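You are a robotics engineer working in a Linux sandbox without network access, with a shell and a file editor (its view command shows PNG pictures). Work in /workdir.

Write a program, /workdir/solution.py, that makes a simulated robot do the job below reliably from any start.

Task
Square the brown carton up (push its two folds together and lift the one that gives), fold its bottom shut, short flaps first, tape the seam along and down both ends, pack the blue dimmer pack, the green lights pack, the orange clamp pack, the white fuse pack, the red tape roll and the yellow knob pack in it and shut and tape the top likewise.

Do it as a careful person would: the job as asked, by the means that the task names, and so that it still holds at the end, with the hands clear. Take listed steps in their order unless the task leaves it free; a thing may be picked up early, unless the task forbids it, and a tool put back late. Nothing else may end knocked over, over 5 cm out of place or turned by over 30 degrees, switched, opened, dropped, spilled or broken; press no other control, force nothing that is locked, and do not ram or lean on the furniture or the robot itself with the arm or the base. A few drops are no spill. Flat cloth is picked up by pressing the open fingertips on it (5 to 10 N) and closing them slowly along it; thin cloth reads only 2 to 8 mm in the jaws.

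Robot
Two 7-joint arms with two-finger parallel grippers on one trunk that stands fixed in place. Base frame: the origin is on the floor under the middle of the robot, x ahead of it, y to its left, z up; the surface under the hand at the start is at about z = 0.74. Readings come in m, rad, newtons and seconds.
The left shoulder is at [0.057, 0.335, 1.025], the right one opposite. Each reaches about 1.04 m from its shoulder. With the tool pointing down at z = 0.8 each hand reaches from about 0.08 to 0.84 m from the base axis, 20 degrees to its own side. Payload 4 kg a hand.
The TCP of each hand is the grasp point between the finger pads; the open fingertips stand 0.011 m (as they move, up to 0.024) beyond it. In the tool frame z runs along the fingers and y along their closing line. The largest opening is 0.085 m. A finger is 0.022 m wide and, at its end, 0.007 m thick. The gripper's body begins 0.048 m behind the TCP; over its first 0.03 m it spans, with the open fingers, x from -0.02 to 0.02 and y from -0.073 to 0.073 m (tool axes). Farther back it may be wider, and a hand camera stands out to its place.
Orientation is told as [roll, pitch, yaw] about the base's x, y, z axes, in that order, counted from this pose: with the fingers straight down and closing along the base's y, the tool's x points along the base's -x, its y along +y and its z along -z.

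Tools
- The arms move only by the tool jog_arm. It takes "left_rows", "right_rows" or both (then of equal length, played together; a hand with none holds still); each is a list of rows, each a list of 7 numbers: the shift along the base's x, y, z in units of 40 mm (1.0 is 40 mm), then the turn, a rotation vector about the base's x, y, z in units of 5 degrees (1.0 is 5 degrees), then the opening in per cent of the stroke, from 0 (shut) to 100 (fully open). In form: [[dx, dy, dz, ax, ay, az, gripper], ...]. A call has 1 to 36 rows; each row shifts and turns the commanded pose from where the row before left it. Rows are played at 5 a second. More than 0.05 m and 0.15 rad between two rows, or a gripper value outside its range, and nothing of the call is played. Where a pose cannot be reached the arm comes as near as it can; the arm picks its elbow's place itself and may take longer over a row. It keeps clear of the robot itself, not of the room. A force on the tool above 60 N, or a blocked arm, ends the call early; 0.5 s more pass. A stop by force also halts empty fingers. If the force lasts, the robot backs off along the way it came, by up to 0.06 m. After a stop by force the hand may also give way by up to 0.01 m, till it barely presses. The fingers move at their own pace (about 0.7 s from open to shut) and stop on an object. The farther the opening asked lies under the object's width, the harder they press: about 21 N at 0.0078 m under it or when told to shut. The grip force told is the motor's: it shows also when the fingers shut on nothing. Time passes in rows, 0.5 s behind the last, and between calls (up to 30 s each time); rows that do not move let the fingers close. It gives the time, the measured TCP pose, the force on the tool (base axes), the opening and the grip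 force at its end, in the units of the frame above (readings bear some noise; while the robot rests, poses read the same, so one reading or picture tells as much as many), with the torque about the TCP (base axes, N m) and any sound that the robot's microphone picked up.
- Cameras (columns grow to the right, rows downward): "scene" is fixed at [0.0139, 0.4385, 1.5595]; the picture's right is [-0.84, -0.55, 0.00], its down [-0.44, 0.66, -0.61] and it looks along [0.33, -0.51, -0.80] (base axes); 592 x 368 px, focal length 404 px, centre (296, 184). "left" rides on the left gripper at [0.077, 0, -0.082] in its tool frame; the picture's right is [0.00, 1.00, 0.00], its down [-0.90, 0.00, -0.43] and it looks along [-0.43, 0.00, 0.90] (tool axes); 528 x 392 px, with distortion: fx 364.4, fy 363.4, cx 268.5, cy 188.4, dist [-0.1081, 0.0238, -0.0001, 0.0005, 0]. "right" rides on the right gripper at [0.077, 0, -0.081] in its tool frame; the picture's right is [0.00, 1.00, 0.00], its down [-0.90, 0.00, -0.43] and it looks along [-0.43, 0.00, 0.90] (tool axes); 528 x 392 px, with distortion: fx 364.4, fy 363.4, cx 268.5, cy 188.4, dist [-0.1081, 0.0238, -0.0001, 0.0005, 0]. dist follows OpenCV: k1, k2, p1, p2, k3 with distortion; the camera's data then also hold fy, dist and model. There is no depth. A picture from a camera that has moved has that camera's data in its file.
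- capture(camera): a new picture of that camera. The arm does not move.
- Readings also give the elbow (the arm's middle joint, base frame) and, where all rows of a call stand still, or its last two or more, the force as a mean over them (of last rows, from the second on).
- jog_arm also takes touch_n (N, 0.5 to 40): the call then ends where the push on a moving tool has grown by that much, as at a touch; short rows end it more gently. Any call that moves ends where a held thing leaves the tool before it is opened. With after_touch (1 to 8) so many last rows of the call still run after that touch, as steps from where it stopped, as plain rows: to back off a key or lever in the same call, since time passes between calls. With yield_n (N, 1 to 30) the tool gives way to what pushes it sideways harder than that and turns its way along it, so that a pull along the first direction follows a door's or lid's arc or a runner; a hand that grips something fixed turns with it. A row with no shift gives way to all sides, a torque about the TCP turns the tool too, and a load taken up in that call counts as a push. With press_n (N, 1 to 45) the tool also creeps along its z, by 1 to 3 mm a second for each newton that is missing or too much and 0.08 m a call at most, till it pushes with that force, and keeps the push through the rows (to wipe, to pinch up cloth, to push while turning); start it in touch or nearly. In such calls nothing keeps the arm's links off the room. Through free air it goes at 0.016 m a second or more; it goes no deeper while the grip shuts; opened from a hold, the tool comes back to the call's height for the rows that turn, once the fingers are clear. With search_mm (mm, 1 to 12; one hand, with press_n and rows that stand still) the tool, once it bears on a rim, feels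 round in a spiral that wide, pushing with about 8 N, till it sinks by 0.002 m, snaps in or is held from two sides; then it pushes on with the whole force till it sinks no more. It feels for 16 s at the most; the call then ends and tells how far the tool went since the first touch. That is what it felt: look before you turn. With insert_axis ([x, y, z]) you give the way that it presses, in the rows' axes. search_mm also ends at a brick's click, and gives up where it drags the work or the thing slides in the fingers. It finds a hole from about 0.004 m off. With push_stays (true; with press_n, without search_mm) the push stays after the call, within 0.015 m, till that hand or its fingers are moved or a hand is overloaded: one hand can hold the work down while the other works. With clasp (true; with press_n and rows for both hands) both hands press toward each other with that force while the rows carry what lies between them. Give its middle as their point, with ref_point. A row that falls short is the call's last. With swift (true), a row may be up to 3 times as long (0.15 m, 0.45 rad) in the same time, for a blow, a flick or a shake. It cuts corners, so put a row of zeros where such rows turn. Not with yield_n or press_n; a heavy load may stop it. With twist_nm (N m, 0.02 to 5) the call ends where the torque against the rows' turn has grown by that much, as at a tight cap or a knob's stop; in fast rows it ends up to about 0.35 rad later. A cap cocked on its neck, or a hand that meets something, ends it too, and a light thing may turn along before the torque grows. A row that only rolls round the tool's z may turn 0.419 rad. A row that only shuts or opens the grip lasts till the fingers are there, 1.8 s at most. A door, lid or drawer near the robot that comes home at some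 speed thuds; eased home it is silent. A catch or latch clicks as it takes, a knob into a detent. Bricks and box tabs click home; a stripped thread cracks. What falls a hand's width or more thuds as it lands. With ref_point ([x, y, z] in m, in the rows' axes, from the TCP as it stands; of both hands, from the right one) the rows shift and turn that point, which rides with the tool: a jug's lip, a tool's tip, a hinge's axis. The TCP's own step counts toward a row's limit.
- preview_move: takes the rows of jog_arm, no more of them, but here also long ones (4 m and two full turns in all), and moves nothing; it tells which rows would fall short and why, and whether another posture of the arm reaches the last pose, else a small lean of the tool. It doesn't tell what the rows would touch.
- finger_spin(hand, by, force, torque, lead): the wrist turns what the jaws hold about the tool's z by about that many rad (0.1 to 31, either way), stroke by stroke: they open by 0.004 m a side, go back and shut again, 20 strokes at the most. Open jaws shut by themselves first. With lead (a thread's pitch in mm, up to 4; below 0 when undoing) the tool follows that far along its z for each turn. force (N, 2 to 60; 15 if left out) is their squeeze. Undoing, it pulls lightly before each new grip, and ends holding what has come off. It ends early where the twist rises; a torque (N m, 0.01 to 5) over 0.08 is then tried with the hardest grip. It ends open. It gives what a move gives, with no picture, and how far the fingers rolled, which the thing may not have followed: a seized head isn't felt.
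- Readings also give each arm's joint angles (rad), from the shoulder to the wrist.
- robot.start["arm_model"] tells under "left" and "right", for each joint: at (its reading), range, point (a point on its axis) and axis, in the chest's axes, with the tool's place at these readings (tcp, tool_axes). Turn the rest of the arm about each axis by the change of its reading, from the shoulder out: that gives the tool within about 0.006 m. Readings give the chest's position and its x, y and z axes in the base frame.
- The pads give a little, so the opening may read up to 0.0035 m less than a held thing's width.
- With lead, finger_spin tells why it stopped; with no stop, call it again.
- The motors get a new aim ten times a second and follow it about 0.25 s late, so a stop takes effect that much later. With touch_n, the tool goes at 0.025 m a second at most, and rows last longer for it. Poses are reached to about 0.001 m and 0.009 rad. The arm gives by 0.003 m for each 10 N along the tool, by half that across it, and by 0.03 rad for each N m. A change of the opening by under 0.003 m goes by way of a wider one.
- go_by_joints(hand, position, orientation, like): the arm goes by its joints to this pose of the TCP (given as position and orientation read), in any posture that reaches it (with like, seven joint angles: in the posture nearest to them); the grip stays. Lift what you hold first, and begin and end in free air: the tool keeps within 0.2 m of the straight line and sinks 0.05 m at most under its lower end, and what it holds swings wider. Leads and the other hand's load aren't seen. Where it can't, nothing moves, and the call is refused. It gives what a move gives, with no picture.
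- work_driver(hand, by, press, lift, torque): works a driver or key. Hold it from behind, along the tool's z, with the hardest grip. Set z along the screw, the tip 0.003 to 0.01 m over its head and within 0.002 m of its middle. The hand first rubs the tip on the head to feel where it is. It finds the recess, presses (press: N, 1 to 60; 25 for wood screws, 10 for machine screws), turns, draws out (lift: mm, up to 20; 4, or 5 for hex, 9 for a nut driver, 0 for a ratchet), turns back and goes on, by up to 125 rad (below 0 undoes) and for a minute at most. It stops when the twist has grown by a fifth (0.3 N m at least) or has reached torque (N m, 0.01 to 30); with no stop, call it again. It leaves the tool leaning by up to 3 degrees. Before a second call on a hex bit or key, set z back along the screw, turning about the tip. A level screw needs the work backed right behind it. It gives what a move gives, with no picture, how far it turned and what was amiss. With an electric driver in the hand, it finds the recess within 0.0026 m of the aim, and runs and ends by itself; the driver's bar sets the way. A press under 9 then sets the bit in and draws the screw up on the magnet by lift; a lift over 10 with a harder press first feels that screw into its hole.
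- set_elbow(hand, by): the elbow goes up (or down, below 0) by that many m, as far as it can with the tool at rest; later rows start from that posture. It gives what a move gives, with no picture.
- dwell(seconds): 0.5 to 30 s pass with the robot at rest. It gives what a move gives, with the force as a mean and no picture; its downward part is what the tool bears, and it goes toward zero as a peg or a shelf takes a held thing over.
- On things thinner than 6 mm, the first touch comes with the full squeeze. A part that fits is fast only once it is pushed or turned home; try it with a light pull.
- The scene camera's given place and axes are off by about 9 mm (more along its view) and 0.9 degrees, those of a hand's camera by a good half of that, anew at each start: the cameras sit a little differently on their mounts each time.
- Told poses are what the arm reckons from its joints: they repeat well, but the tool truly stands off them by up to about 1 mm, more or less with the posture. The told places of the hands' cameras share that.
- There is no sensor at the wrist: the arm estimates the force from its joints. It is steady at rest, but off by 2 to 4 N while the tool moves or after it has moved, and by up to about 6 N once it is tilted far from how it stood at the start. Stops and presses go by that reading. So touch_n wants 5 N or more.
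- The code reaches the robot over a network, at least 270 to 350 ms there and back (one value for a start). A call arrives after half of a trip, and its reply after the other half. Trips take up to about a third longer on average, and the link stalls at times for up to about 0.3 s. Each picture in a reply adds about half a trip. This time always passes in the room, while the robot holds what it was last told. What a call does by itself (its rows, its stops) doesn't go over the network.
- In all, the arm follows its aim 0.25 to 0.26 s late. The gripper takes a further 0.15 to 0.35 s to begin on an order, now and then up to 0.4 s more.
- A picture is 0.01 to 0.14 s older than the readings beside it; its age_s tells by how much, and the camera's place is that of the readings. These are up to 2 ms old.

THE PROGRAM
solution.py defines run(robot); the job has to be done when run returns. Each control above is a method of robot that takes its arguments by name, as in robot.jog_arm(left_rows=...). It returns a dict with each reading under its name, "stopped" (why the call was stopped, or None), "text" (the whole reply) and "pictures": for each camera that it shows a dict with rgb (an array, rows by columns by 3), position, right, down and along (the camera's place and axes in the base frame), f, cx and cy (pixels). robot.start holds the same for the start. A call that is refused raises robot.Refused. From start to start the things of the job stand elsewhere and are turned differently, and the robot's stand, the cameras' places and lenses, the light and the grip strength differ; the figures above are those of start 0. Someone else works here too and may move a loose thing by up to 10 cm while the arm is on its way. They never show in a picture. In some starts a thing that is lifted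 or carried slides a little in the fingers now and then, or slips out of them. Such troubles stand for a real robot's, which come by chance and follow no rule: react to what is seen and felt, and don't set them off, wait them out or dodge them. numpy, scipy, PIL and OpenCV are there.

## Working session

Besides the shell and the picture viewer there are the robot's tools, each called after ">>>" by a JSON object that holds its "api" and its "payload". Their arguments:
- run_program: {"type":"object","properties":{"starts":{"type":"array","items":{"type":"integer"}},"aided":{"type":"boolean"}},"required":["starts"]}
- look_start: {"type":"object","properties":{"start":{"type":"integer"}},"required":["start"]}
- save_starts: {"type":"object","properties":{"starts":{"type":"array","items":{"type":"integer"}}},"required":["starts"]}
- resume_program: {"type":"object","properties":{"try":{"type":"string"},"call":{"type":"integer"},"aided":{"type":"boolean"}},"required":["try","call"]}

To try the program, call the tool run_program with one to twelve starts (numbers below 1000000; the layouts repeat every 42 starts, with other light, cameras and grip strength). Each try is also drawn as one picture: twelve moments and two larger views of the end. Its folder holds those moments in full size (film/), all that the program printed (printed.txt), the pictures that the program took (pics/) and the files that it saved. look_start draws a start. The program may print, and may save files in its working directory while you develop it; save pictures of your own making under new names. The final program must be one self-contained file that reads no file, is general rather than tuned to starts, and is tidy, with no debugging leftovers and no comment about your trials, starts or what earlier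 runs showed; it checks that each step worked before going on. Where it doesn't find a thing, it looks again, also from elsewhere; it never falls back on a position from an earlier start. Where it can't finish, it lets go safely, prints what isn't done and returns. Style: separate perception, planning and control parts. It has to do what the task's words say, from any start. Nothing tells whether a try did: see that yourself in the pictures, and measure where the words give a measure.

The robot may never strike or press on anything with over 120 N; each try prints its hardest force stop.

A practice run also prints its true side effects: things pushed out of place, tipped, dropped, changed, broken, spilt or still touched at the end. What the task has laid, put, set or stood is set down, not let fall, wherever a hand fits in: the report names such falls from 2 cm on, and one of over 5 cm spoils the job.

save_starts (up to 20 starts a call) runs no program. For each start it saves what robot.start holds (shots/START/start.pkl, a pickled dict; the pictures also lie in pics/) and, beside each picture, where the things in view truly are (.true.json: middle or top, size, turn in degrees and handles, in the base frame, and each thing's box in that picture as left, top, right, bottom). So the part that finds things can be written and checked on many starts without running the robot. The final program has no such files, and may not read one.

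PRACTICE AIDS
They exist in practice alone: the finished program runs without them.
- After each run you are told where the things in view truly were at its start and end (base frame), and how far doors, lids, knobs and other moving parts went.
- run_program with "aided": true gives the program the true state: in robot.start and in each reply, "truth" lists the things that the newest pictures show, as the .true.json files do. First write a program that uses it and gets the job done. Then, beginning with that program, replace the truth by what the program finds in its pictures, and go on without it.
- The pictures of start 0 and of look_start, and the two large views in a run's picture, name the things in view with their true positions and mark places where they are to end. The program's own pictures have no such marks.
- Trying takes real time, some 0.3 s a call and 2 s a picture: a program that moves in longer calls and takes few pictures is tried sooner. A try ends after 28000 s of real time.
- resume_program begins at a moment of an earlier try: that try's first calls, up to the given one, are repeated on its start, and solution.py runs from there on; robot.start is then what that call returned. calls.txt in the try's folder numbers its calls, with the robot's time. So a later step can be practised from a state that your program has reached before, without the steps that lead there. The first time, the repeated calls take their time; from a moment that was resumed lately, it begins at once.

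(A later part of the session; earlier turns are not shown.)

```bash
cd /workdir && cat src/f_steps.py
```

```text
# ---------------------------------------------------------------- the steps

TRIES = 3
Loan = namedtuple('Loan', 'thing home way opening')     # a thing in a hand, where it belongs, and how to set it down there


class Workplace:
    """What is known of where the things are, and the looking and reaching that all steps share."""

    def __init__(self, robot):
        self.room = Room()
        self.planner = Planner(robot.start, self.room)
        self.arms = Arms(robot, self.planner)
        self.flaws = dict.fromkeys(HANDS, Flaws())
        self.poses = {}
        self.carton, self.shape = FLAT, usual_shape(FLAT)
        self.sight, self.fit = None, None                   # the view in which a thing was last found, and how well
        self.loan = None

    @property
    def box(self):
        return self.poses['carton']

    def note(self, thing, pose, shape=None):
        self.poses[thing.name] = pose
        self.room.put(thing.name, pose @ frame(thing.middle), thing.size)
        if thing.name == 'carton':
            self.carton, self.shape = thing, usual_shape(thing) if shape is None else shape

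    def free_hands(self):
        return [hand for hand in HANDS if hand not in self.arms.holding]

    def park(self, *hands):
        for hand in hands:
            self.arms.approach(parking(hand, place(self.poses.get('carton', frame()))), opening=None if hand in self.arms.holding else STROKE)

    def approach(self, moves, touches=(), opening=None, busy=()):
        """Go to the start of a move; if there is no way, get the free hands out of the way first."""
        ways = self.arms.approach(moves, touches, opening)
        if ways is None:
            self.park(*(hand for hand in self.free_hands() if hand not in busy))
            ways = self.arms.approach(moves, touches, opening)
        if ways is None:
            raise Trouble('the arms find no way to do it')
        return ways

    # -------- looking

    def view(self, camera):
        arms = self.arms
        view = View(arms.picture(camera), self.flaws[camera])
        for hand in HANDS:
            if hand == camera:
                for corners in finger_hulls(arms.width(hand)):
                    view.hide_hull(apply(arms.pose(hand), corners))
            else:
                view.hide_balls(self.planner.chains[hand].balls(arms.joints(hand), arms.load[hand]))
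        return view

    def look_at(self, thing, pose, hands=HANDS, attempt=0):
        """A view from above of a thing at a pose; each further attempt is from elsewhere, and takes in more."""
        point = vec(*apply(pose, thing.middle)[:2], apply(pose, thing.corners).max(0)[2])
        distance = 0.18 + 0.7 * thing.size.max() + 0.03 * attempt
        yaw = yaw_of(pose) + 90 * (thing is FLAT) + 40 * attempt
        hand, = self.approach([viewing(h, point, distance, yaw) for h in hands if h in self.free_hands()], opening=STROKE)
        return self.view(hand)

    def find(self, thing, hands=HANDS, turn=25):
        """Look where the thing should be; what is not as expected has to be borne out by a look from elsewhere."""
        near, views = self.poses[thing.name], []
        for attempt in range(TRIES + 2):
            views = views[-1:] + [self.look_at(thing, near, hands, attempt)]
            fit = locate(thing, views, near, (0.115 + 0.03 * attempt,) * 2, min(90, turn + 15 * attempt))
            if fit:
                self.note(thing, fit.pose, fit.shape)
                if fit.seen > 0.7 and distance_of(thing, fit.pose, near) < 0.02:
                    self.sight, self.fit = views[-1], fit
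                    return fit.pose
                near = fit.pose
        raise Trouble(f'the {thing.name} is not to be seen as it should be')

    def reach_for(self, thing, moves, touches, opening, hands=HANDS):
        """Go to the start of the move that `moves` lays out for the thing's pose, and see that it is still there."""
        exact = tolerance = 0.011 if isinstance(thing, Carton) else 0.006
        for _ in range(TRIES + 1):
            pose = self.poses[thing.name]
            ways = self.approach(moves(pose), touches, opening)
            views = [self.view(hand) for hand in ways if hand in self.free_hands()]
            moved = moved_by(thing, views, pose, self.shape if thing.name == 'carton' else ())
            if moved <= tolerance:
                return ways
            if distance_of(thing, self.find(thing, hands), pose) < 0.7 * exact:
                tolerance = moved + exact       # it only seemed so from close by
        raise Trouble(f'the {thing.name} does not stay in its place')

    def survey(self):
        """Look over the table from many sides, which also tells the flaws of the hands' cameras; note what stands on it."""
        views = {hand: [] for hand in HANDS}

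        def look(**sights):
            moves = {hand: surveying((x, y, TABLE_Z), yaw, pitch) for hand, (x, y, yaw, pitch) in sights.items()}
            both = self.arms.approach(moves, opening=STROKE)
            for hand in moves:
                if both or self.arms.approach({hand: moves[hand]}, opening=STROKE):
                    views[hand].append(self.view(hand))

        def find_table(calibrated=False):
            for hand in HANDS:
                self.flaws[hand] = Flaws(mount_error(views[hand]) if calibrated else np.eye(4), white_of(hand, views[hand]))
                for view in views[hand]:
                    view.allow_for(self.flaws[hand])
            seen = views['left'] + views['right']
            front = table_front(seen)
            end = front and table_end(seen, front)
            if end:
                self.room.front_x, self.room.wall_y = front, end + 0.02
            return bool(end)

        for ahead in (0.0, 0.12, 0.24):
            look(left=(0.4 + ahead, 0.06, 0, 0), right=(0.4 + ahead, -0.37, 0, 0))
            look(left=(0.32 + ahead, 0.06, 180, 10), right=(0.38 + ahead, -0.7, -90, -18))
            look(right=(0.32 + ahead, -0.42, 180, 10))
            if find_table():
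                break
        else:
            raise Trouble("the table's corner is not to be seen")
        for yaw, pitch in ((90, 0), (180, 10), (-90, 0), (0, -20)):
            x, y = self.room.front_x + 0.2, self.room.wall_y
            look(left=(x, y + 0.83, yaw, pitch), right=(x, y + 0.36, -yaw, pitch))
        find_table(calibrated=True)
        self.find_things(views['left'][-5:], views['right'][-5:])

    def find_things(self, left, right):
        """Search the views of each side for what stands there; what they don't show gets a look of its own."""
        def search(thing, views, near, reach, turn):
            fit = locate(thing, views, near, reach, turn)
            self.note(thing, fit.pose if fit else near)
            return fit.pose if fit else self.find(thing, turn=turn)

        x, y = self.room.front_x, self.room.wall_y
        self.room.put('clutter', frame((x + 0.45, y + 1.2, TABLE_Z)), (0.34, 0.44, 0.18))
        leaflet = search(LEAFLET, left + right, stand(x + 0.36, y + 0.53, 0, LEAFLET), (0.1, 0.15), 20)
        self.room.put(LEAFLET.name, leaflet @ frame(R=ry(LEAN)) @ frame((0.06, 0, 0.14)), (0.12, 0.44, 0.34))
        search(FLAT, left + right, stand(x + 0.18, y + 0.62, 0, FLAT), (0.12, 0.2), 40)
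        search(GUN, right, stand(x + 0.35, y + 0.2, 0, GUN), (0.15, 0.17), 45)
        board = search(GOODS_BOARD, left, stand(x + 0.18, y + 0.87, 45, GOODS_BOARD), (0.13, 0.17), 90)
        for good in GOODS:
            search(good, left, stand(*place(board)[:2], 0, good, TABLE_Z + BOARD), (0.17, 0.17), 90)

    # -------- choosing where to work

    def clearance(self, thing, pose):
        """Cost of the thing standing so near to other things, or to the table's edge."""
        points = apply(pose, thing.low + thing.size * np.array(list(itertools.product(np.linspace(0, 1, 5), repeat=3))))
        gap = self.room.gap(np.column_stack([points, np.zeros(len(points))]), ('table', 'carton')).min()
        return shortfall(gap, 0.04, 0.008, 0.03) + shortfall(points[:, 0].min() - self.room.front_x, 0.025, -0.01, 0.03)

    def easiest(self, thing, spots, costs, count=1):
        """The best spots for the carton: `costs` yields, part by part, the cost of the work at a spot."""
        best = []
        for pose in spots:
            total, bound = self.clearance(thing, pose), best[-1][0] if len(best) == count else BARRED
            for cost in costs(pose) if total < bound else ():
                total += cost
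                if total >= bound:
                    break
            if total < bound:
                best = sorted(best + [(total, pose)], key=lambda pair: pair[0])[:count]
        if not best:
            raise Trouble('there is no room on the table that the arms reach')
        return [pose for _, pose in best]

    def spots(self, thing, yaws):
        xs = self.room.front_x + np.arange(0.1, 0.3, 0.02)
        ys = self.room.wall_y + np.arange(0.38, 0.72, 0.025)
        return [stand(x, y, yaw, thing) for x in xs for y in ys for yaw in yaws]

    def station(self, thing):
        """Where the carton is best shut and taped."""
        tape = taping()
        moves = [short_flaps(self.shape, thing is TUBE), straddling(), steadying(), long_flaps(self.shape),
                 reaching_sides() if thing is TUBE else keeping_short_flaps()]

        def costs(pose):
            if thing is OPEN:
                yield max(shortfall(outside(thing, pose, place(self.poses[good.name])), 0.11, 0.05, 0.04) for good in GOODS)
            yield 2 * self.planner.ease_of(placed(tape, pose), ('carton', 'tape gun'), GUN_LOAD)
            for move in moves:
                yield self.planner.ease_of(placed(move, pose), ('carton',))

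        def tape_cost(pose):
            return self.planner.rate_pair(placed(starting_tape(), pose), ('carton', 'tape gun'), {'left': NO_LOAD, 'right': GUN_LOAD})

        return min(self.easiest(thing, self.spots(thing, range(0, 71, 5)), costs, 12), key=lambda pose: sum(costs(pose)) + tape_cost(pose))

    # -------- holding things, and mishaps

    def grip(self, ways, width, opening=0):
        """Come down round a thing from above, and shut the fingers on it."""
        hand, = ways
        self.arms.follow(ways, 'above').play()
        if self.arms.follow(ways, 'grip', 0.05).play(touch_n=12):
            raise Trouble('the fingers meet something on their way down')
        self.arms.grasp(hand, width, opening)
        report(self.arms, 'gripped')

    def put_back(self):
        """Set what a hand holds down where it belongs."""
        arms = self.arms
        for hand in list(arms.holding):
            thing, home, way, opening = self.loan
            ways = self.approach({hand: [way]}, ('table', thing.name, *AMONG_GOODS))
            arms.follow(ways, 'above', 0.12).follow(ways, 'lower', 0.04)
            arms.release(hand, opening)
            arms.follow(ways, 'clear').play()
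            self.note(thing, home)
            self.loan = None

    def recover(self):
        self.arms.draw_back()
        with contextlib.suppress(Lost):
            self.put_back()

    def give_up(self):
        """Leave the hands empty and clear; what can't be put back is lowered till it rests."""
        with contextlib.suppress(Trouble):
            self.recover()
        with contextlib.suppress(Trouble):
            for hand in list(self.arms.holding):
                aim = self.arms.aim[hand]
                self.arms.move({hand: raised(aim, TABLE_Z - place(aim)[2])}, 0.05, touch_n=8)
                self.arms.release(hand, STROKE)
                self.arms.draw_back()
            self.park(*HANDS)

    @contextlib.contextmanager
    def changing(self, thing, goal):
        """Round a move that is to leave the carton as `thing` at `goal`: afterwards, see that it isn't rather as it was."""
        before, was = self.carton, self.box
        try:
            yield
        except Trouble as trouble:
            print(f'A move was cut short: {trouble}.')
            self.recover()
        self.note(thing, goal)
        try:
            self.find(thing)
        except Trouble:
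            self.note(before, was)
            raise
        rival = locate(before, [self.sight], was, (0.115, 0.115), 25)
        if rival and rival.edges > self.fit.edges + 0.05:
            self.note(before, rival.pose, rival.shape)
            raise Trouble('the carton is still as it was')


class Job(Workplace):
    """The steps of the job. Each sees to it that it worked, and can be taken up again after a mishap."""

    # -------- squaring and moving the carton

    def lay_ready(self):
        """Slide the flat carton to where there is room to square it."""
        move = squaring()
        for _ in range(TRIES):
            flat = self.find(FLAT)
            spots = [flat] + [stand(self.room.front_x + x, self.room.wall_y + y, 0, FLAT)
                              for x in np.arange(0.12, 0.22, 0.015) for y in np.arange(0.55, 0.68, 0.015)]

            def costs(pose):
                yield self.clearance(LYING, pose @ SQUARED) + (0 if pose is flat else 0.6) + abs(yaw_of(pose)) / 12
                yield self.planner.ease_of(placed(move, pose), ('carton', 'table'))

            goal, = self.easiest(FLAT, spots, costs)
            if offset(goal, flat) < 0.012:
                return
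            ways = self.reach_for(FLAT, lambda pose: dragging(pose, goal), ('carton', 'table'), STROKE)
            self.arms.follow(ways, 'above').follow(ways, 'press', 0.04).play()
            report(self.arms, 'pressed')
            self.arms.follow(ways, 'drag', 0.08, 0.3).pause(ways, 1).follow(ways, 'clear', 0.15).play()
            self.note(FLAT, goal)
        raise Trouble('the flat carton does not slide into place')

    def push_folds(self):
        """Push the folds together, at another height if need be, till the force tells that one gives."""
        arms = self.arms
        for higher in (0, 0.0015, -0.0015, 0.003):
            self.lay_ready()
            ways = self.reach_for(FLAT, lambda pose: placed(squaring(higher), pose), ('carton', 'table'),
                                  {'left': CLASP_OPENING, 'right': STROKE})
            across = self.box[:3, 1]
            arms.follow(ways, 'above').follow(ways, 'down', 0.06).play()
            report(arms, 'down')
            idle = arms.squeeze(across)
            arms.follow(ways, 'push', 0.03).play()
            report(arms, 'push')
            arms.follow(ways, 'open', 0.03).play()
            report(arms, 'open')
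            if 3 < arms.squeeze(across) - idle < 28:
                return ways
            arms.move({h: shifted(arms.aim[h], across * 0.04 * SIDE[h]) for h in HANDS}, 0.06)
            arms.follow(ways, 'hover').play()
        raise Trouble('its fold does not rise')

    def square_up(self):
        ways = self.push_folds()
        with self.changing(LYING, self.box @ SQUARED):
            self.arms.follow(ways, 'rise', 0.07).follow(ways, 'level', 0.05, 0.5).follow(ways, 'leave')
            self.arms.follow(ways, 'over', 0.07).pause(HANDS, 10).follow(ways, 'back', 0.1).play()

    def carry(self, moves, thing):
        """Do a two-handed carry, after which the carton should be `thing`."""
        arms = self.arms
        ways = self.reach_for(self.carton, moves, ('carton',), CLASP_OPENING)
        with self.changing(thing, ways['left'].goal):
            arms.follow(ways, 'near').follow(ways, 'clasp', 0.05).play()
            report(arms, 'clasped')
            arms.follow(ways, 'course', 0.12, 0.5).follow(ways, 'land', 0.04).play()
            report(arms, 'landed')
            arms.follow(ways, 'part', 0.05).follow(ways, 'clear').play()

    def stand_up(self):
        station = self.station(TUBE)

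        def costs(pose):
            yield 3 * norm(place(pose) - place(station)) + 3 * norm(place(pose) - place(self.box))
            yield self.planner.ease_of(standing_up(self.box, pose), ('carton',))

        if self.carton is LYING:
            goals = self.easiest(TUBE, self.spots(TUBE, (85,)), costs, 3)
            self.carry(lambda pose: [standing_up(pose, goal) for goal in goals], TUBE)
        self.swing_to(station)

    def turn_over(self):
        def costs(pose):
            yield 3 * norm(place(pose) - place(self.box)) + self.clearance(TUBE, pose @ frame(R=ry(90)))
            yield self.planner.ease_of(turning_over(self.box, pose), ('carton',))

        if self.carton is BOTTOM_TAPED:
            middles = self.easiest(BOTTOM_TAPED, self.spots(BOTTOM_TAPED, (-20, -5, 10, 25)), costs, 3)
            self.carry(lambda pose: [turning_over(pose, middle) for middle in middles], OPEN)
        self.swing_to(self.station(OPEN))
        self.spread_long_flaps()

    def swing_to(self, goal):
        arms, lift = self.arms, 0.01 if self.carton.shut else 0.03
        for _ in range(TRIES):
            ways = self.reach_for(self.carton, lambda pose: swinging(pose, goal, lift), ('carton',), 0.045)
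            hand, = ways
            arms.follow(ways, 'pinch', 0.1).play()
            try:
                arms.grasp(hand, CARD)
                report(arms, 'pinched')
                arms.follow(ways, 'lift', 0.05).follow(ways, 'course', 0.1, 0.5).follow(ways, 'land', 0.05).play()
                self.note(self.carton, goal)
            finally:
                arms.release(hand, 0.04)
            arms.follow(ways, 'clear').play()
            if offset(self.find(self.carton), goal) < 0.03:
                return
        raise Trouble('the carton does not come to where it can be shut')

    # -------- the flaps

    def look_at_carton(self, state):
        self.note(state, self.box)
        self.park('right')
        self.find(state, ('left',))

    def spread_long_flaps(self):
        ways = self.reach_for(self.carton, lambda pose: placed(spreading(self.shape), pose), ('carton',), 0)
        self.arms.follow(ways, 'inside', 0.1).follow(ways, 'spread', 0.06).pause(HANDS, 3).play()
        report(self.arms, 'spread')
        self.arms.follow(ways, 'back', 0.12).play()
        self.look_at_carton(self.carton)

    def fold(self, state, push):
        """Push flaps in, again if need be, till the carton is seen in the state wanted."""
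        for _ in range(TRIES):
            push()
            self.look_at_carton(state)
            if (self.shape - usual_shape(state))[1:].min() > -22:
                return
        raise Trouble('its flaps do not stay folded')

    def push_short_flaps(self):
        """Both hands push at once, so that the light carton stays where it is."""
        arms, caught = self.arms, False
        for _ in range(TRIES):
            if caught or self.shape[2::2].max() > -3:
                self.spread_long_flaps()
            ways = self.reach_for(self.carton, lambda pose: placed(short_flaps(self.shape, not self.carton.shut), pose), ('carton',), 0)
            arms.follow(ways, 'beside').play()
            caught = arms.follow(ways, 'start').play(touch_n=12)
            report(arms, 'start')
            if not caught:
                arms.follow(ways, 'fold', 0.07).pause(HANDS, 20).follow(ways, 'back', 0.12).play()
                return
            arms.follow(ways, 'beside', 0.06).follow(ways, 'hover').play()
        raise Trouble('its short flaps catch on the long ones')

    def push_flaps(self, ways):
        return self.arms.follow(ways, 'beside').follow(ways, 'start', 0.07).follow(ways, 'fold', 0.07)

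    def push_long_bottom_flaps(self):
        ways = self.reach_for(self.carton, lambda pose: placed(long_flaps(self.shape), pose), ('carton',), 0)
        self.push_flaps(ways).pause(HANDS, 10).follow(ways, 'back', 0.12).play()

    def push_long_top_flaps(self):
        """The left hand keeps the short flaps down till the first long one lies on them."""
        arms = self.arms
        keep = self.reach_for(self.carton, lambda pose: placed(keeping_short_flaps(), pose), ('carton',), STROKE, ('left',))
        arms.follow(keep, 'press', 0.08).play()
        report(arms, 'kept')
        right = self.approach(placed(long_flaps(self.shape, ('right',)), self.box), ('carton',), 0, busy=keep)
        self.push_flaps(right).follow(keep, 'hover', 0.15).play()
        left = self.approach(placed(long_flaps(self.shape, ('left',)), self.box), ('carton',), 0, busy=right)
        self.push_flaps(left).pause(left, 10).play()
        report(arms, 'long')
        arms.follow({**left, **right}, 'back', 0.12).play()

    # -------- the tape

    def take_gun(self):
        """If the gun has slipped away before, it is still to go back where it lay at first."""
        arms = self.arms
        self.find(GUN, ('right',))
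        ways = self.reach_for(GUN, lambda pose: placed(taking_gun(), pose), ('tape gun', 'table'), GUN_OPENING, ('right',))
        home = self.loan.home if self.loan and self.loan.thing is GUN else self.poses[GUN.name]
        self.loan = Loan(GUN, home, laying_gun().at(home), GUN_OPENING)
        self.grip(ways, HANDLE, HANDLE - 0.0035)
        arms.follow(ways, 'swivel', 0.05).play()
        arms.grasp('right', HANDLE)
        arms.follow(ways, 'lift', 0.1).play()
        report(arms, 'lifted')
        self.room.drop(GUN.name)
        arms.load['right'] = GUN_LOAD

    def press_on(self, goal, inward, lag):
        """Move the gun to `goal`, and on till its roller lags so far behind its aim. Returns the extra shift."""
        extra = 0.0
        for _ in range(TRIES):
            self.arms.move({'right': shifted(goal, inward * extra)}, 0.03)
            missing = lag - self.arms.lag('right', place(inverse(GUN_GRIP))) @ inward
            say('lag', round(lag - missing, 4), round(extra, 4))
            if abs(missing) < 0.0015:
                break
            extra = np.clip(extra + missing, -0.006, 0.012)
        return frame(inward * extra)

    def run_tape(self, hold, gun):
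        """The left hand holds the flaps down ahead of the gun at first, and steadies the carton behind it later."""
        arms, box = self.arms, self.box
        along, across = box[:3, 0], box[:3, 1]
        middle, near = gun.then
        arms.move({'left': hold['press'][0]}, 0.06)
        report(arms, 'straddled')
        arms.move({'right': gun['beside']}, 0.08)
        arms.heard.clear()
        extra = self.press_on(gun['press'][0], -along, 0.0095)
        report(arms, 'far')
        arms.add({'right': extra @ gun['leg']}, 0.04).add({'right': extra @ gun['corner']}, 0.03).move({'right': gun['along']}, 0.05)
        report(arms, 'half')
        arms.add({'left': [raised(arms.aim['left'], 0.035), shifted(raised(arms.aim['left'], 0.06), across * 0.18)]}, 0.15)
        arms.set_elbow_for('right', middle, ('carton',))
        arms.move({'right': middle['along']}, 0.05, 0.3)
        report(arms, 'along')
        arms.set_elbow_for('right', near, ('carton',))
        steady = self.approach(placed(steadying(), box), ('carton',), HOLD_OPENING)
        arms.follow(steady, 'press', 0.05).play()
        report(arms, 'steadied')
        arms.move({'right': near['corner']}, 0.03)
        extra = self.press_on(near['press'][0], along, 0.006)
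        report(arms, 'near')
        arms.move({'right': extra @ near['leg']}, 0.03)
        report(arms, 'leg')
        say('HEARD', ''.join(sound[0] for sound in arms.heard))
        arms.heard.clear()
        for pose in near['cut']:
            if 'snap' not in arms.heard:
                arms.move({'right': extra @ pose}, 0.03, 0.2)
                report(arms, 'cut')
        arms.add({'right': near['leave']}, 0.06).follow(steady, 'hover', 0.1).play()
        say('HEARD', arms.heard)

    def tape(self, thing):
        self.take_gun()
        ways = self.reach_for(self.carton, lambda pose: placed(starting_tape(), pose), ('carton',), {'left': STRADDLE_OPENING, 'right': 0})
        with self.changing(thing, self.box):
            self.run_tape(ways['left'], ways['right'])
            self.note(thing, self.box)
            self.park('left')
            self.put_back()
        self.check_tape()

    def fetch_gun_back(self):
        """Only needed if the gun has slipped from the hand."""
        if self.loan and self.loan.thing is GUN:
            self.take_gun()
            self.put_back()

    def check_tape(self):
        """The tape has to lie along the seam, and down each end that a hand's camera can get a view of."""
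        if seam_taped(self.sight, self.box) < 0.7:
            raise Trouble('the tape does not lie along the seam')
        for end in (1, -1):
            point, out = apply(self.box, (end * END, 0, RIM - 0.02)), self.box[:3, 0] * end
            for hand in self.arms.approach([viewing(h, point, 0.24, yaw_of(self.box) + 90, out) for h in HANDS], opening=STROKE) or ():
                if leg_length(self.view(hand), self.box, end) < 0.03:
                    raise Trouble('the tape does not run down both ends')

    # -------- the goods

    def take(self, good):
        """Take a good and bring it over its place in the carton. Returns the hand's way on from there."""
        def moves(pose):
            ways = packing(good, pose, self.box)
            for way in ways:
                way.cost += self.planner.squeeze([way[stage][0] for stage in ('hover', 'grip')], ('table', *AMONG_GOODS))
            return [{hand: ways} for hand in HANDS]

        arms, width = self.arms, good.size[1]
        ways = self.reach_for(good, moves, ('carton', *AMONG_GOODS), width + 0.024)
        (hand, way), = ways.items()
        self.loan = Loan(good, self.poses[good.name], setting_down(way['grip']), width + 0.024)
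        self.grip(ways, width)
        arms.follow(ways, 'lift', 0.15).follow(ways, 'up').follow(ways, 'over').play()
        view = self.view(hand)
        view.hide_hull(apply(arms.pose(hand) @ inverse(good_grip(good)), 1.15 * good.corners))
        if moved_by(OPEN, [view], self.box, self.shape) > 0.02:
            self.park(hand)
            ways = self.approach({hand: putting(good, self.find(OPEN))}, ('carton',))
        return ways

    def pack(self, good):
        arms, ways = self.arms, self.take(good)
        (hand, way), = ways.items()
        with contextlib.suppress(Lost):
            if arms.follow(ways, 'put', 0.05).play(touch_n=10) and norm(place(arms.pose(hand)) - place(way['put'][0])) > 0.015:
                arms.follow(ways, 'over', 0.1).play()
                raise Trouble('something is in its way in the carton')
        report(arms, 'put')
        arms.release(hand, good.size[1] + 0.01)
        arms.follow(ways, 'clear', 0.15).play()
        slot = self.box @ good.slot
        if not (lies_at(good, self.view(hand), slot) or lies_at(good, self.look_at(OPEN, self.box), slot)):
            raise Trouble('it is not to be seen in the carton')
        self.room.drop(good.name)

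    # -------- the whole job

    def steps(self):
        step = functools.partial
        return [('find the things', self.survey),
                ('square the carton up', self.square_up),
                ('stand it bottom up', self.stand_up),
                ('fold the short bottom flaps', step(self.fold, BOTTOM_BEGUN, self.push_short_flaps)),
                ('fold the long bottom flaps', step(self.fold, BOTTOM_FOLDED, self.push_long_bottom_flaps)),
                ('tape the bottom', step(self.tape, BOTTOM_TAPED)),
                ('put the tape gun aside', self.fetch_gun_back),
                ('turn the carton over', self.turn_over),
                *((f'pack the {good.name}', step(self.pack, good)) for good in GOODS),
                ('fold the short top flaps', step(self.fold, TOP_BEGUN, self.push_short_flaps)),
                ('fold the long top flaps', step(self.fold, TOP_FOLDED, self.push_long_top_flaps)),
                ('tape the top', step(self.tape, TOP_TAPED)),
                ('put the tape gun back', self.fetch_gun_back),
                ('take the hands away', step(self.park, *HANDS))]

    def do(self, name, step):
        """Do a step; after a mishap, take it up again."""
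        for _ in range(TRIES):
            try:
                return step()
            except Trouble as trouble:
                print(f'Trying again to {name}: {trouble}.')
                say('TROUBLE', [f.name for f in traceback.extract_tb(trouble.__traceback__)][1:])
                report(self.arms)
                self.recover()
        return step()


def run(robot):
    job = Job(robot)
    steps = job.steps()
    for i, (name, step) in enumerate(steps):
        try:
            job.do(name, step)
        except (Trouble, robot.Refused) as trouble:
            job.give_up()
            print(f'Could not {name}: {trouble}. Not done: {"; ".join(name for name, _ in steps[i:])}.')
            return
    print('The carton is packed, shut and taped.')
```

```bash
cd /workdir && cat src/a_geometry.py src/d_control.py
```

```text
"""Square up a flat carton, shut and tape its bottom, pack six goods, shut and tape its top.

Parts: geometry, planning (kinematics, room, posture choice), control (the two arms),
perception (what the cameras show) and the steps of the job.
Lengths are in metres, angles in degrees; poses are 4 x 4 matrices in the base frame.
"""
import contextlib
import copy
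import functools
import itertools
import re
from collections import namedtuple

import cv2
import numpy as np
from scipy import ndimage, optimize
from scipy.spatial.transform import Rotation

# ---------------------------------------------------------------- geometry

HANDS = ('left', 'right')
SIDE = {'left': 1, 'right': -1}
OTHER = {'left': 'right', 'right': 'left'}
DOWN = np.diag([-1.0, 1.0, -1.0])   # tool axes with the fingers straight down
EX, EY, EZ = np.eye(3)
TABLE_Z = 0.74
STROKE = 0.085                      # largest opening of a gripper
FINGER = 0.011                      # half the width of a finger

inverse = np.linalg.inv
norm = np.linalg.norm


class Trouble(Exception):
    """A step did not work."""


class Lost(Trouble):
    """A hand does not hold what it should."""


def vec(*values):
    return np.array(values, float)


def unit(v):
    return v / norm(v)


def sin(a):
    return np.sin(np.radians(a))


def cos(a):
    return np.cos(np.radians(a))


def atan2(y, x):
    return np.degrees(np.arctan2(y, x))


def wrap(a, period=360):
    return (a + period / 2) % period - period / 2


def about(axis, a):
    return Rotation.from_rotvec(np.radians(a) * axis).as_matrix()


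def rx(a):
    return about(EX, a)


def ry(a):
    return about(EY, a)


def rz(a):
    return about(EZ, a)


def frame(p=(0, 0, 0), R=np.eye(3)):
    M = np.eye(4)
    M[:3, :3], M[:3, 3] = R, p
    return M


def place(M):
    return M[:3, 3]


def yaw_of(M):
    return atan2(M[1, 0], M[0, 0])


def apply(M, points):
    return np.asarray(points, float) @ M[:3, :3].T + M[:3, 3]


def shifted(M, step):
    return frame(step) @ M


def raised(M, by):
    return shifted(M, (0, 0, by))


def with_point(point, R, offset):
    """The pose with axes R whose own point `offset` lies at `point`."""
    return frame(np.asarray(point, float) - R @ np.asarray(offset, float), R)


def axes_from(z, x):
    """Axes with the given z, and x as near to the given one as can be."""
    z = unit(np.asarray(z, float))
    x = unit(x - z * (x @ z))
    return np.column_stack([x, np.cross(z, x), z])


def turn_between(A, B):
    """Rotation vector (rad) from pose A to pose B."""
    return Rotation.from_matrix(B[:3, :3] @ A[:3, :3].T).as_rotvec()


def blend(A, B, share):
    R = Rotation.from_rotvec(turn_between(A, B) * share).as_matrix() @ A[:3, :3]
    return frame(place(A) + (place(B) - place(A)) * share, R)


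def pieces(A, B, step, turn):
    """How many pieces of at most `step` m and `turn` rad lead from A to B."""
    return max(1, int(np.ceil(max(norm(place(B) - place(A)) / step, norm(turn_between(A, B)) / turn) - 1e-6)))


def refine(*paths, step=0.04, turn=0.16):
    """Paths of equal length, cut into short pieces together."""
    fine = [[path[0]] for path in paths]
    for i in range(1, len(paths[0])):
        n = max(pieces(path[i - 1], path[i], step, turn) for path in paths)
        for path, out in zip(paths, fine):
            out += [blend(path[i - 1], path[i], (j + 1) / n) for j in range(n)]
    return fine


def tip_depth(opening):
    """How far the fingertips stand beyond the TCP at this opening."""
    return float(np.interp(opening, (0, 0.02, 0.045, 0.065, STROKE), (0.024, 0.0235, 0.021, 0.017, 0.011)))


# ---------------------------------------------------------------- the things

LENGTH, WIDTH, HEIGHT = 0.2, 0.14, 0.101    # the carton, between its creases
CARD = 0.0035
FLAP = 0.07
RIM = HEIGHT / 2                            # these four count from the carton's middle
TOP = RIM + CARD / 2
END = LENGTH / 2 + CARD
FLOOR = 0.0055 - RIM
TAPE = 0.048                                # width of the tape
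ROLLER = 0.012                              # radius of the tape gun's roller
HANDLE = 0.022                              # thickness of its handle
GUN_HALF = 0.029                            # half the gun's thickness
BOARD = 0.011                               # thickness of the board under the goods
LEAN = 30                                   # of the leaflet, which stands behind the carton


class Thing:
    """A thing, or one state of it, and the block that it fills in its own frame."""

    def __init__(self, name, low, high):
        self.name, self.low, self.high = name, vec(*low), vec(*high)
        self.middle, self.size = (self.low + self.high) / 2, self.high - self.low
        self.corners = np.array(list(itertools.product(*zip(low, high))))


class Carton(Thing):
    """The squared carton: whether its lower end is shut, and how far the flaps of its upper end are folded in."""

    def __init__(self, shut, short, long):
        below, above = 0.002 if shut else FLAP, max(CARD, FLAP * cos(long))
        super().__init__('carton', (-END, -WIDTH / 2 - CARD, -RIM - below), (END, WIDTH / 2 + CARD, RIM + above))
        self.shut, self.short, self.long = shut, short, long


class Good(Thing):
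    """A good, and its place in the carton: how far along the seam, and how high over the floor."""

    def __init__(self, name, size, along, base):
        super().__init__(name, -vec(*size) / 2, vec(*size) / 2)
        self.along, self.slot = along, frame((along, 0, FLOOR + base + size[2] / 2))


FLAT = Thing('carton', (-RIM - FLAP, -LENGTH / 2 - WIDTH, 0), (RIM + FLAP, LENGTH / 2, 0.013))
LYING, TUBE = Carton(False, 0, 0), Carton(False, 0, 0)
BOTTOM_BEGUN, BOTTOM_FOLDED, BOTTOM_TAPED = Carton(False, 90, 0), Carton(False, 90, 48), Carton(False, 90, 90)
OPEN, TOP_BEGUN, TOP_FOLDED, TOP_TAPED = Carton(True, 0, 0), Carton(True, 61, 0), Carton(True, 80, 48), Carton(True, 90, 90)
GUN = Thing('tape gun', (-0.295, -0.012, -GUN_HALF), (0.012, 0.113, GUN_HALF))
GOODS_BOARD = Thing('goods board', (-0.145, -0.1, 0), (0.145, 0.1, BOARD))
LEAFLET = Thing('leaflet', (0, -0.21, 0), (0.193, 0.21, 0.265))
GOODS = (Good('blue dimmer pack', (0.072, 0.05, 0.04), -0.044, 0),
         Good('green lights pack', (0.076, 0.052, 0.04), 0.046, 0),
         Good('orange clamp pack', (0.06, 0.042, 0.03), -0.06, 0.04),
         Good('white fuse pack', (0.054, 0.036, 0.022), 0.003, 0.04),
         Good('red tape roll', (0.054, 0.054, 0.019), 0.003, 0.062),
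         Good('yellow knob pack', (0.046, 0.046, 0.028), 0.061, 0.04))
AMONG_GOODS = (GOODS_BOARD.name, *(good.name for good in GOODS))
SQUARED = frame((0, -0.11, WIDTH / 2 + CARD), rz(90) @ rx(-90))     # where the squared carton lies, from the flat one


def stand(x, y, yaw, thing, level=TABLE_Z):
    """The pose of a thing that stands on the table."""
    return frame((x, y, level - thing.low[2]), rz(yaw))


def offset(A, B, reach=0.12):
    """How far a thing's points, up to `reach` from its middle, lie apart at two poses."""
    return norm(place(A) - place(B)) + reach * norm(turn_between(A, B))


def distance_of(thing, A, B):
    """The same for a thing's ends; a roll's turn does not count."""
    return offset(A, B, 0 if 'roll' in thing.name else thing.size.max() / 2)


def outside(thing, pose, point):
    """How far a point lies outside a thing."""
    return norm(np.maximum(np.abs(apply(inverse(pose), point) - thing.middle) - thing.size / 2, 0))

# ---------------------------------------------------------------- control

class Arms:
    """The two arms: queues rows for them, plays the rows and keeps the latest readings."""

    ROW_TIME = 0.2
    ROWS_A_CALL = 36

    def __init__(self, robot, planner):
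        self.robot, self.planner, self.read = robot, planner, robot.start
        self.aim = {h: self.pose(h) for h in HANDS}         # where the queued rows end
        self.opening = {h: STROKE for h in HANDS}
        self.load = {h: NO_LOAD for h in HANDS}
        self.holding = {}                                   # for each hand that holds something: its width
        self.queue, self.heard = [], []

    def call(self, name, **arguments):
        reply = getattr(self.robot, name)(**arguments)
        for sounds in re.findall(r'heard: (.*)', reply['text']):
            self.heard += sounds.split(', ')
        if 'left_position' in reply:
            self.read = reply
        return reply

    def check_hold(self):
        for hand, width in list(self.holding.items()):
            if abs(self.width(hand) - width) > min(0.007, 0.6 * width):
                self.forget_queue()
                self.let_go(hand)
                raise Lost(f'the {hand} hand has lost its hold')

    def forget_queue(self):
        self.queue, self.aim = [], {h: self.pose(h) for h in HANDS}

    def let_go(self, hand):
        self.holding.pop(hand, None)
        self.load[hand] = NO_LOAD

    def pose(self, hand):
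        turn = Rotation.from_euler('xyz', self.read[hand + '_orientation']).as_matrix()
        return frame(self.read[hand + '_position'], turn @ DOWN)

    def joints(self, hand):
        return np.array(self.read[hand + '_joint angles'])

    def force(self, hand):
        return np.array(self.read[hand + '_ft_force'])

    def width(self, hand):
        return self.read[hand + '_width']

    def squeeze(self, axis):
        """How hard the hands push toward each other along an axis that points to the left one."""
        return (self.force('left') - self.force('right')) @ axis / 2

    def lag(self, hand, point):
        """How far a point of the tool frame is held back from its aim."""
        return apply(self.aim[hand], point) - apply(self.pose(hand), point)

    def picture(self, camera):
        return self.call('capture', camera=camera)['pictures'][camera]

    def add(self, paths, speed=0.24, turn=0.74, opening=None):
        """Queue a path (or one pose) for each of the hands named, to be played together."""
        self.opening.update(opening or {})
        paths = {h: np.reshape(path, (-1, 4, 4)) for h, path in paths.items()}
        for i in range(max(map(len, paths.values()))):
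            goal = {h: path[min(i, len(path) - 1)] for h, path in paths.items()}
            n = max(pieces(self.aim[h], goal[h], speed * self.ROW_TIME, turn * self.ROW_TIME) for h in goal)
            for j in range(n):
                poses = {h: blend(self.aim[h], goal[h], (j + 1) / n) for h in goal}
                self.queue.append((dict(self.aim) if j == 0 else {**self.queue[-1][0], **self.queue[-1][1]},
                                   poses, dict(self.opening)))
            self.aim.update(goal)
        return self

    def follow(self, ways, stage, speed=0.24, turn=0.74, opening=None):
        """Queue one stage of each hand's way; with `opening`, all these hands take it."""
        return self.add({h: way[stage] for h, way in ways.items()}, speed, turn,
                        None if opening is None else dict.fromkeys(ways, opening))

    def pause(self, hands, rows, opening=None):
        """Queue rows that stand still."""
        return self.add({h: [self.aim[h]] * rows for h in hands}, opening=None if opening is None else dict.fromkeys(hands, opening))

    def play(self, **options):
        """Play the queue. Returns whether it ended early at a touch."""
        queue, self.queue = self.queue, []
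        while queue:
            part, queue = queue[:self.ROWS_A_CALL], queue[self.ROWS_A_CALL:]
            hands = [h for h in HANDS if any(h in poses for _, poses, _ in part)]
            rows = {h + '_rows': [self.row(before[h], poses.get(h, before[h]), opening[h])
                                  for before, poses, opening in part] for h in hands}
            stop = self.call('jog_arm', **rows, **options)['stopped']
            self.check_hold()
            if not stop:
                continue
            goal, row = dict(self.aim), re.search(r'row (\d+)', stop)
            self.aim = {h: self.pose(h) for h in HANDS}
            if 'touch_n' in options and 'as much as was asked' in stop:
                return True
            if 'left the tool' not in stop or not row:
                raise Trouble('an arm was stopped: ' + stop)
            left_over = part[int(row.group(1)) - 1:] + queue        # a pushing hand came free: go on
            before, poses, opening = left_over[0]
            self.add({**before, **poses}, opening=opening)
            queue, self.queue = self.queue + left_over[1:], []
            self.aim, self.opening = goal, dict(left_over[-1][2])
        return False

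    @staticmethod
    def row(before, after, opening):
        step, turn = (place(after) - place(before)) / 0.04, np.degrees(turn_between(before, after)) / 5
        return [*map(float, step), *map(float, turn), float(np.clip(100 * opening / STROKE, 0, 100))]

    def move(self, paths, speed=0.24, turn=0.74, opening=None, **options):
        return self.add(paths, speed, turn, opening).play(**options)

    def swing(self, hand, postures):
        """Go straight through joint space to each of the postures. Returns whether the robot let it."""
        self.play()
        for goal in postures:
            start = self.joints(hand)
            steps = np.linspace(start, goal, int(np.abs(goal - start).max() / 1.1) + 2)
            for before, q in zip(steps, steps[1:]):
                if not (self.go_to(hand, q) or self.go_to(hand, (before + q) / 2) and self.go_to(hand, q)):
                    return False
        return True

    def go_to(self, hand, q):
        p, R, _, _ = self.planner.chains[hand].forward(q[None])
        angles = Rotation.from_matrix(R[0] @ DOWN).as_euler('xyz')
        try:
            stop = self.call('go_by_joints', hand=hand, position=p[0].tolist(), orientation=angles.tolist(), like=q.tolist())['stopped']
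        except self.robot.Refused:
            return False
        self.aim[hand] = self.pose(hand)
        self.check_hold()
        if stop:
            raise Trouble('an arm was stopped: ' + stop)
        return True

    def set_elbow_for(self, hand, way, touches):
        """With the tool at rest, put the elbow where it is best for a way that goes on from here."""
        self.play()
        _, rise, _ = self.planner.rate_sequel(hand, self.joints(hand)[None], way, self.load[hand], touches)
        if abs(rise[0]) > 0.003:
            self.call('set_elbow', hand=hand, by=float(rise[0]))

    def grasp(self, hand, width, opening=0):
        """Shut the fingers on something that is `width` wide."""
        self.pause([hand], 1, opening).play()
        self.holding[hand] = width
        self.check_hold()

    def release(self, hand, opening):
        self.play()
        self.let_go(hand)
        self.pause([hand], 1, opening).play()

    def draw_back(self):
        """Give up what was planned, and take the hands off the work: backward first, then up."""
        self.forget_queue()
        backs = {h: self.aim[h] @ frame((0, 0, -0.04)) for h in HANDS if place(self.aim[h])[2] < TABLE_Z + 0.3}
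        if backs:
            self.move({h: [back, raised(back, 0.08)] for h, back in backs.items()}, 0.1)

    def approach(self, moves, touches=(), opening=None):
        """Choose among moves, and among their ways, and go to the start. Returns each hand's way, or None."""
        self.play()
        cost, order = BARRED, None
        for move in moves if isinstance(moves, list) else [moves]:
            cost, order = min((cost, order), self.planner.choose(self, move, touches), key=lambda pair: pair[0])
            if cost < GOOD * len(move):
                break
        if order is None:
            return None
        plans = dict(order)
        if opening is not None:
            self.opening.update({h: opening[h] if isinstance(opening, dict) else opening for h in plans})
        if len(order) == 2 and not any(plan.postures for plan in plans.values()) and \
                ball_gap(plans['left'].lead_balls[:, None], plans['right'].lead_balls).min() > 0.04:
            self.add({h: refine([self.aim[h]] + plan.lead, step=0.047, turn=0.146)[0][1:] for h, plan in order})
        else:
            for hand, plan in order:
                if plan.lead:
                    self.add({hand: plan.lead})
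                if plan.postures:
                    if not self.swing(hand, plan.postures):
                        return None
                    self.add({hand: plan.way.path[0]})
        self.play()
        self.aim.update({h: self.pose(h) for h in plans})
        return {h: plan.way for h, plan in order}
```

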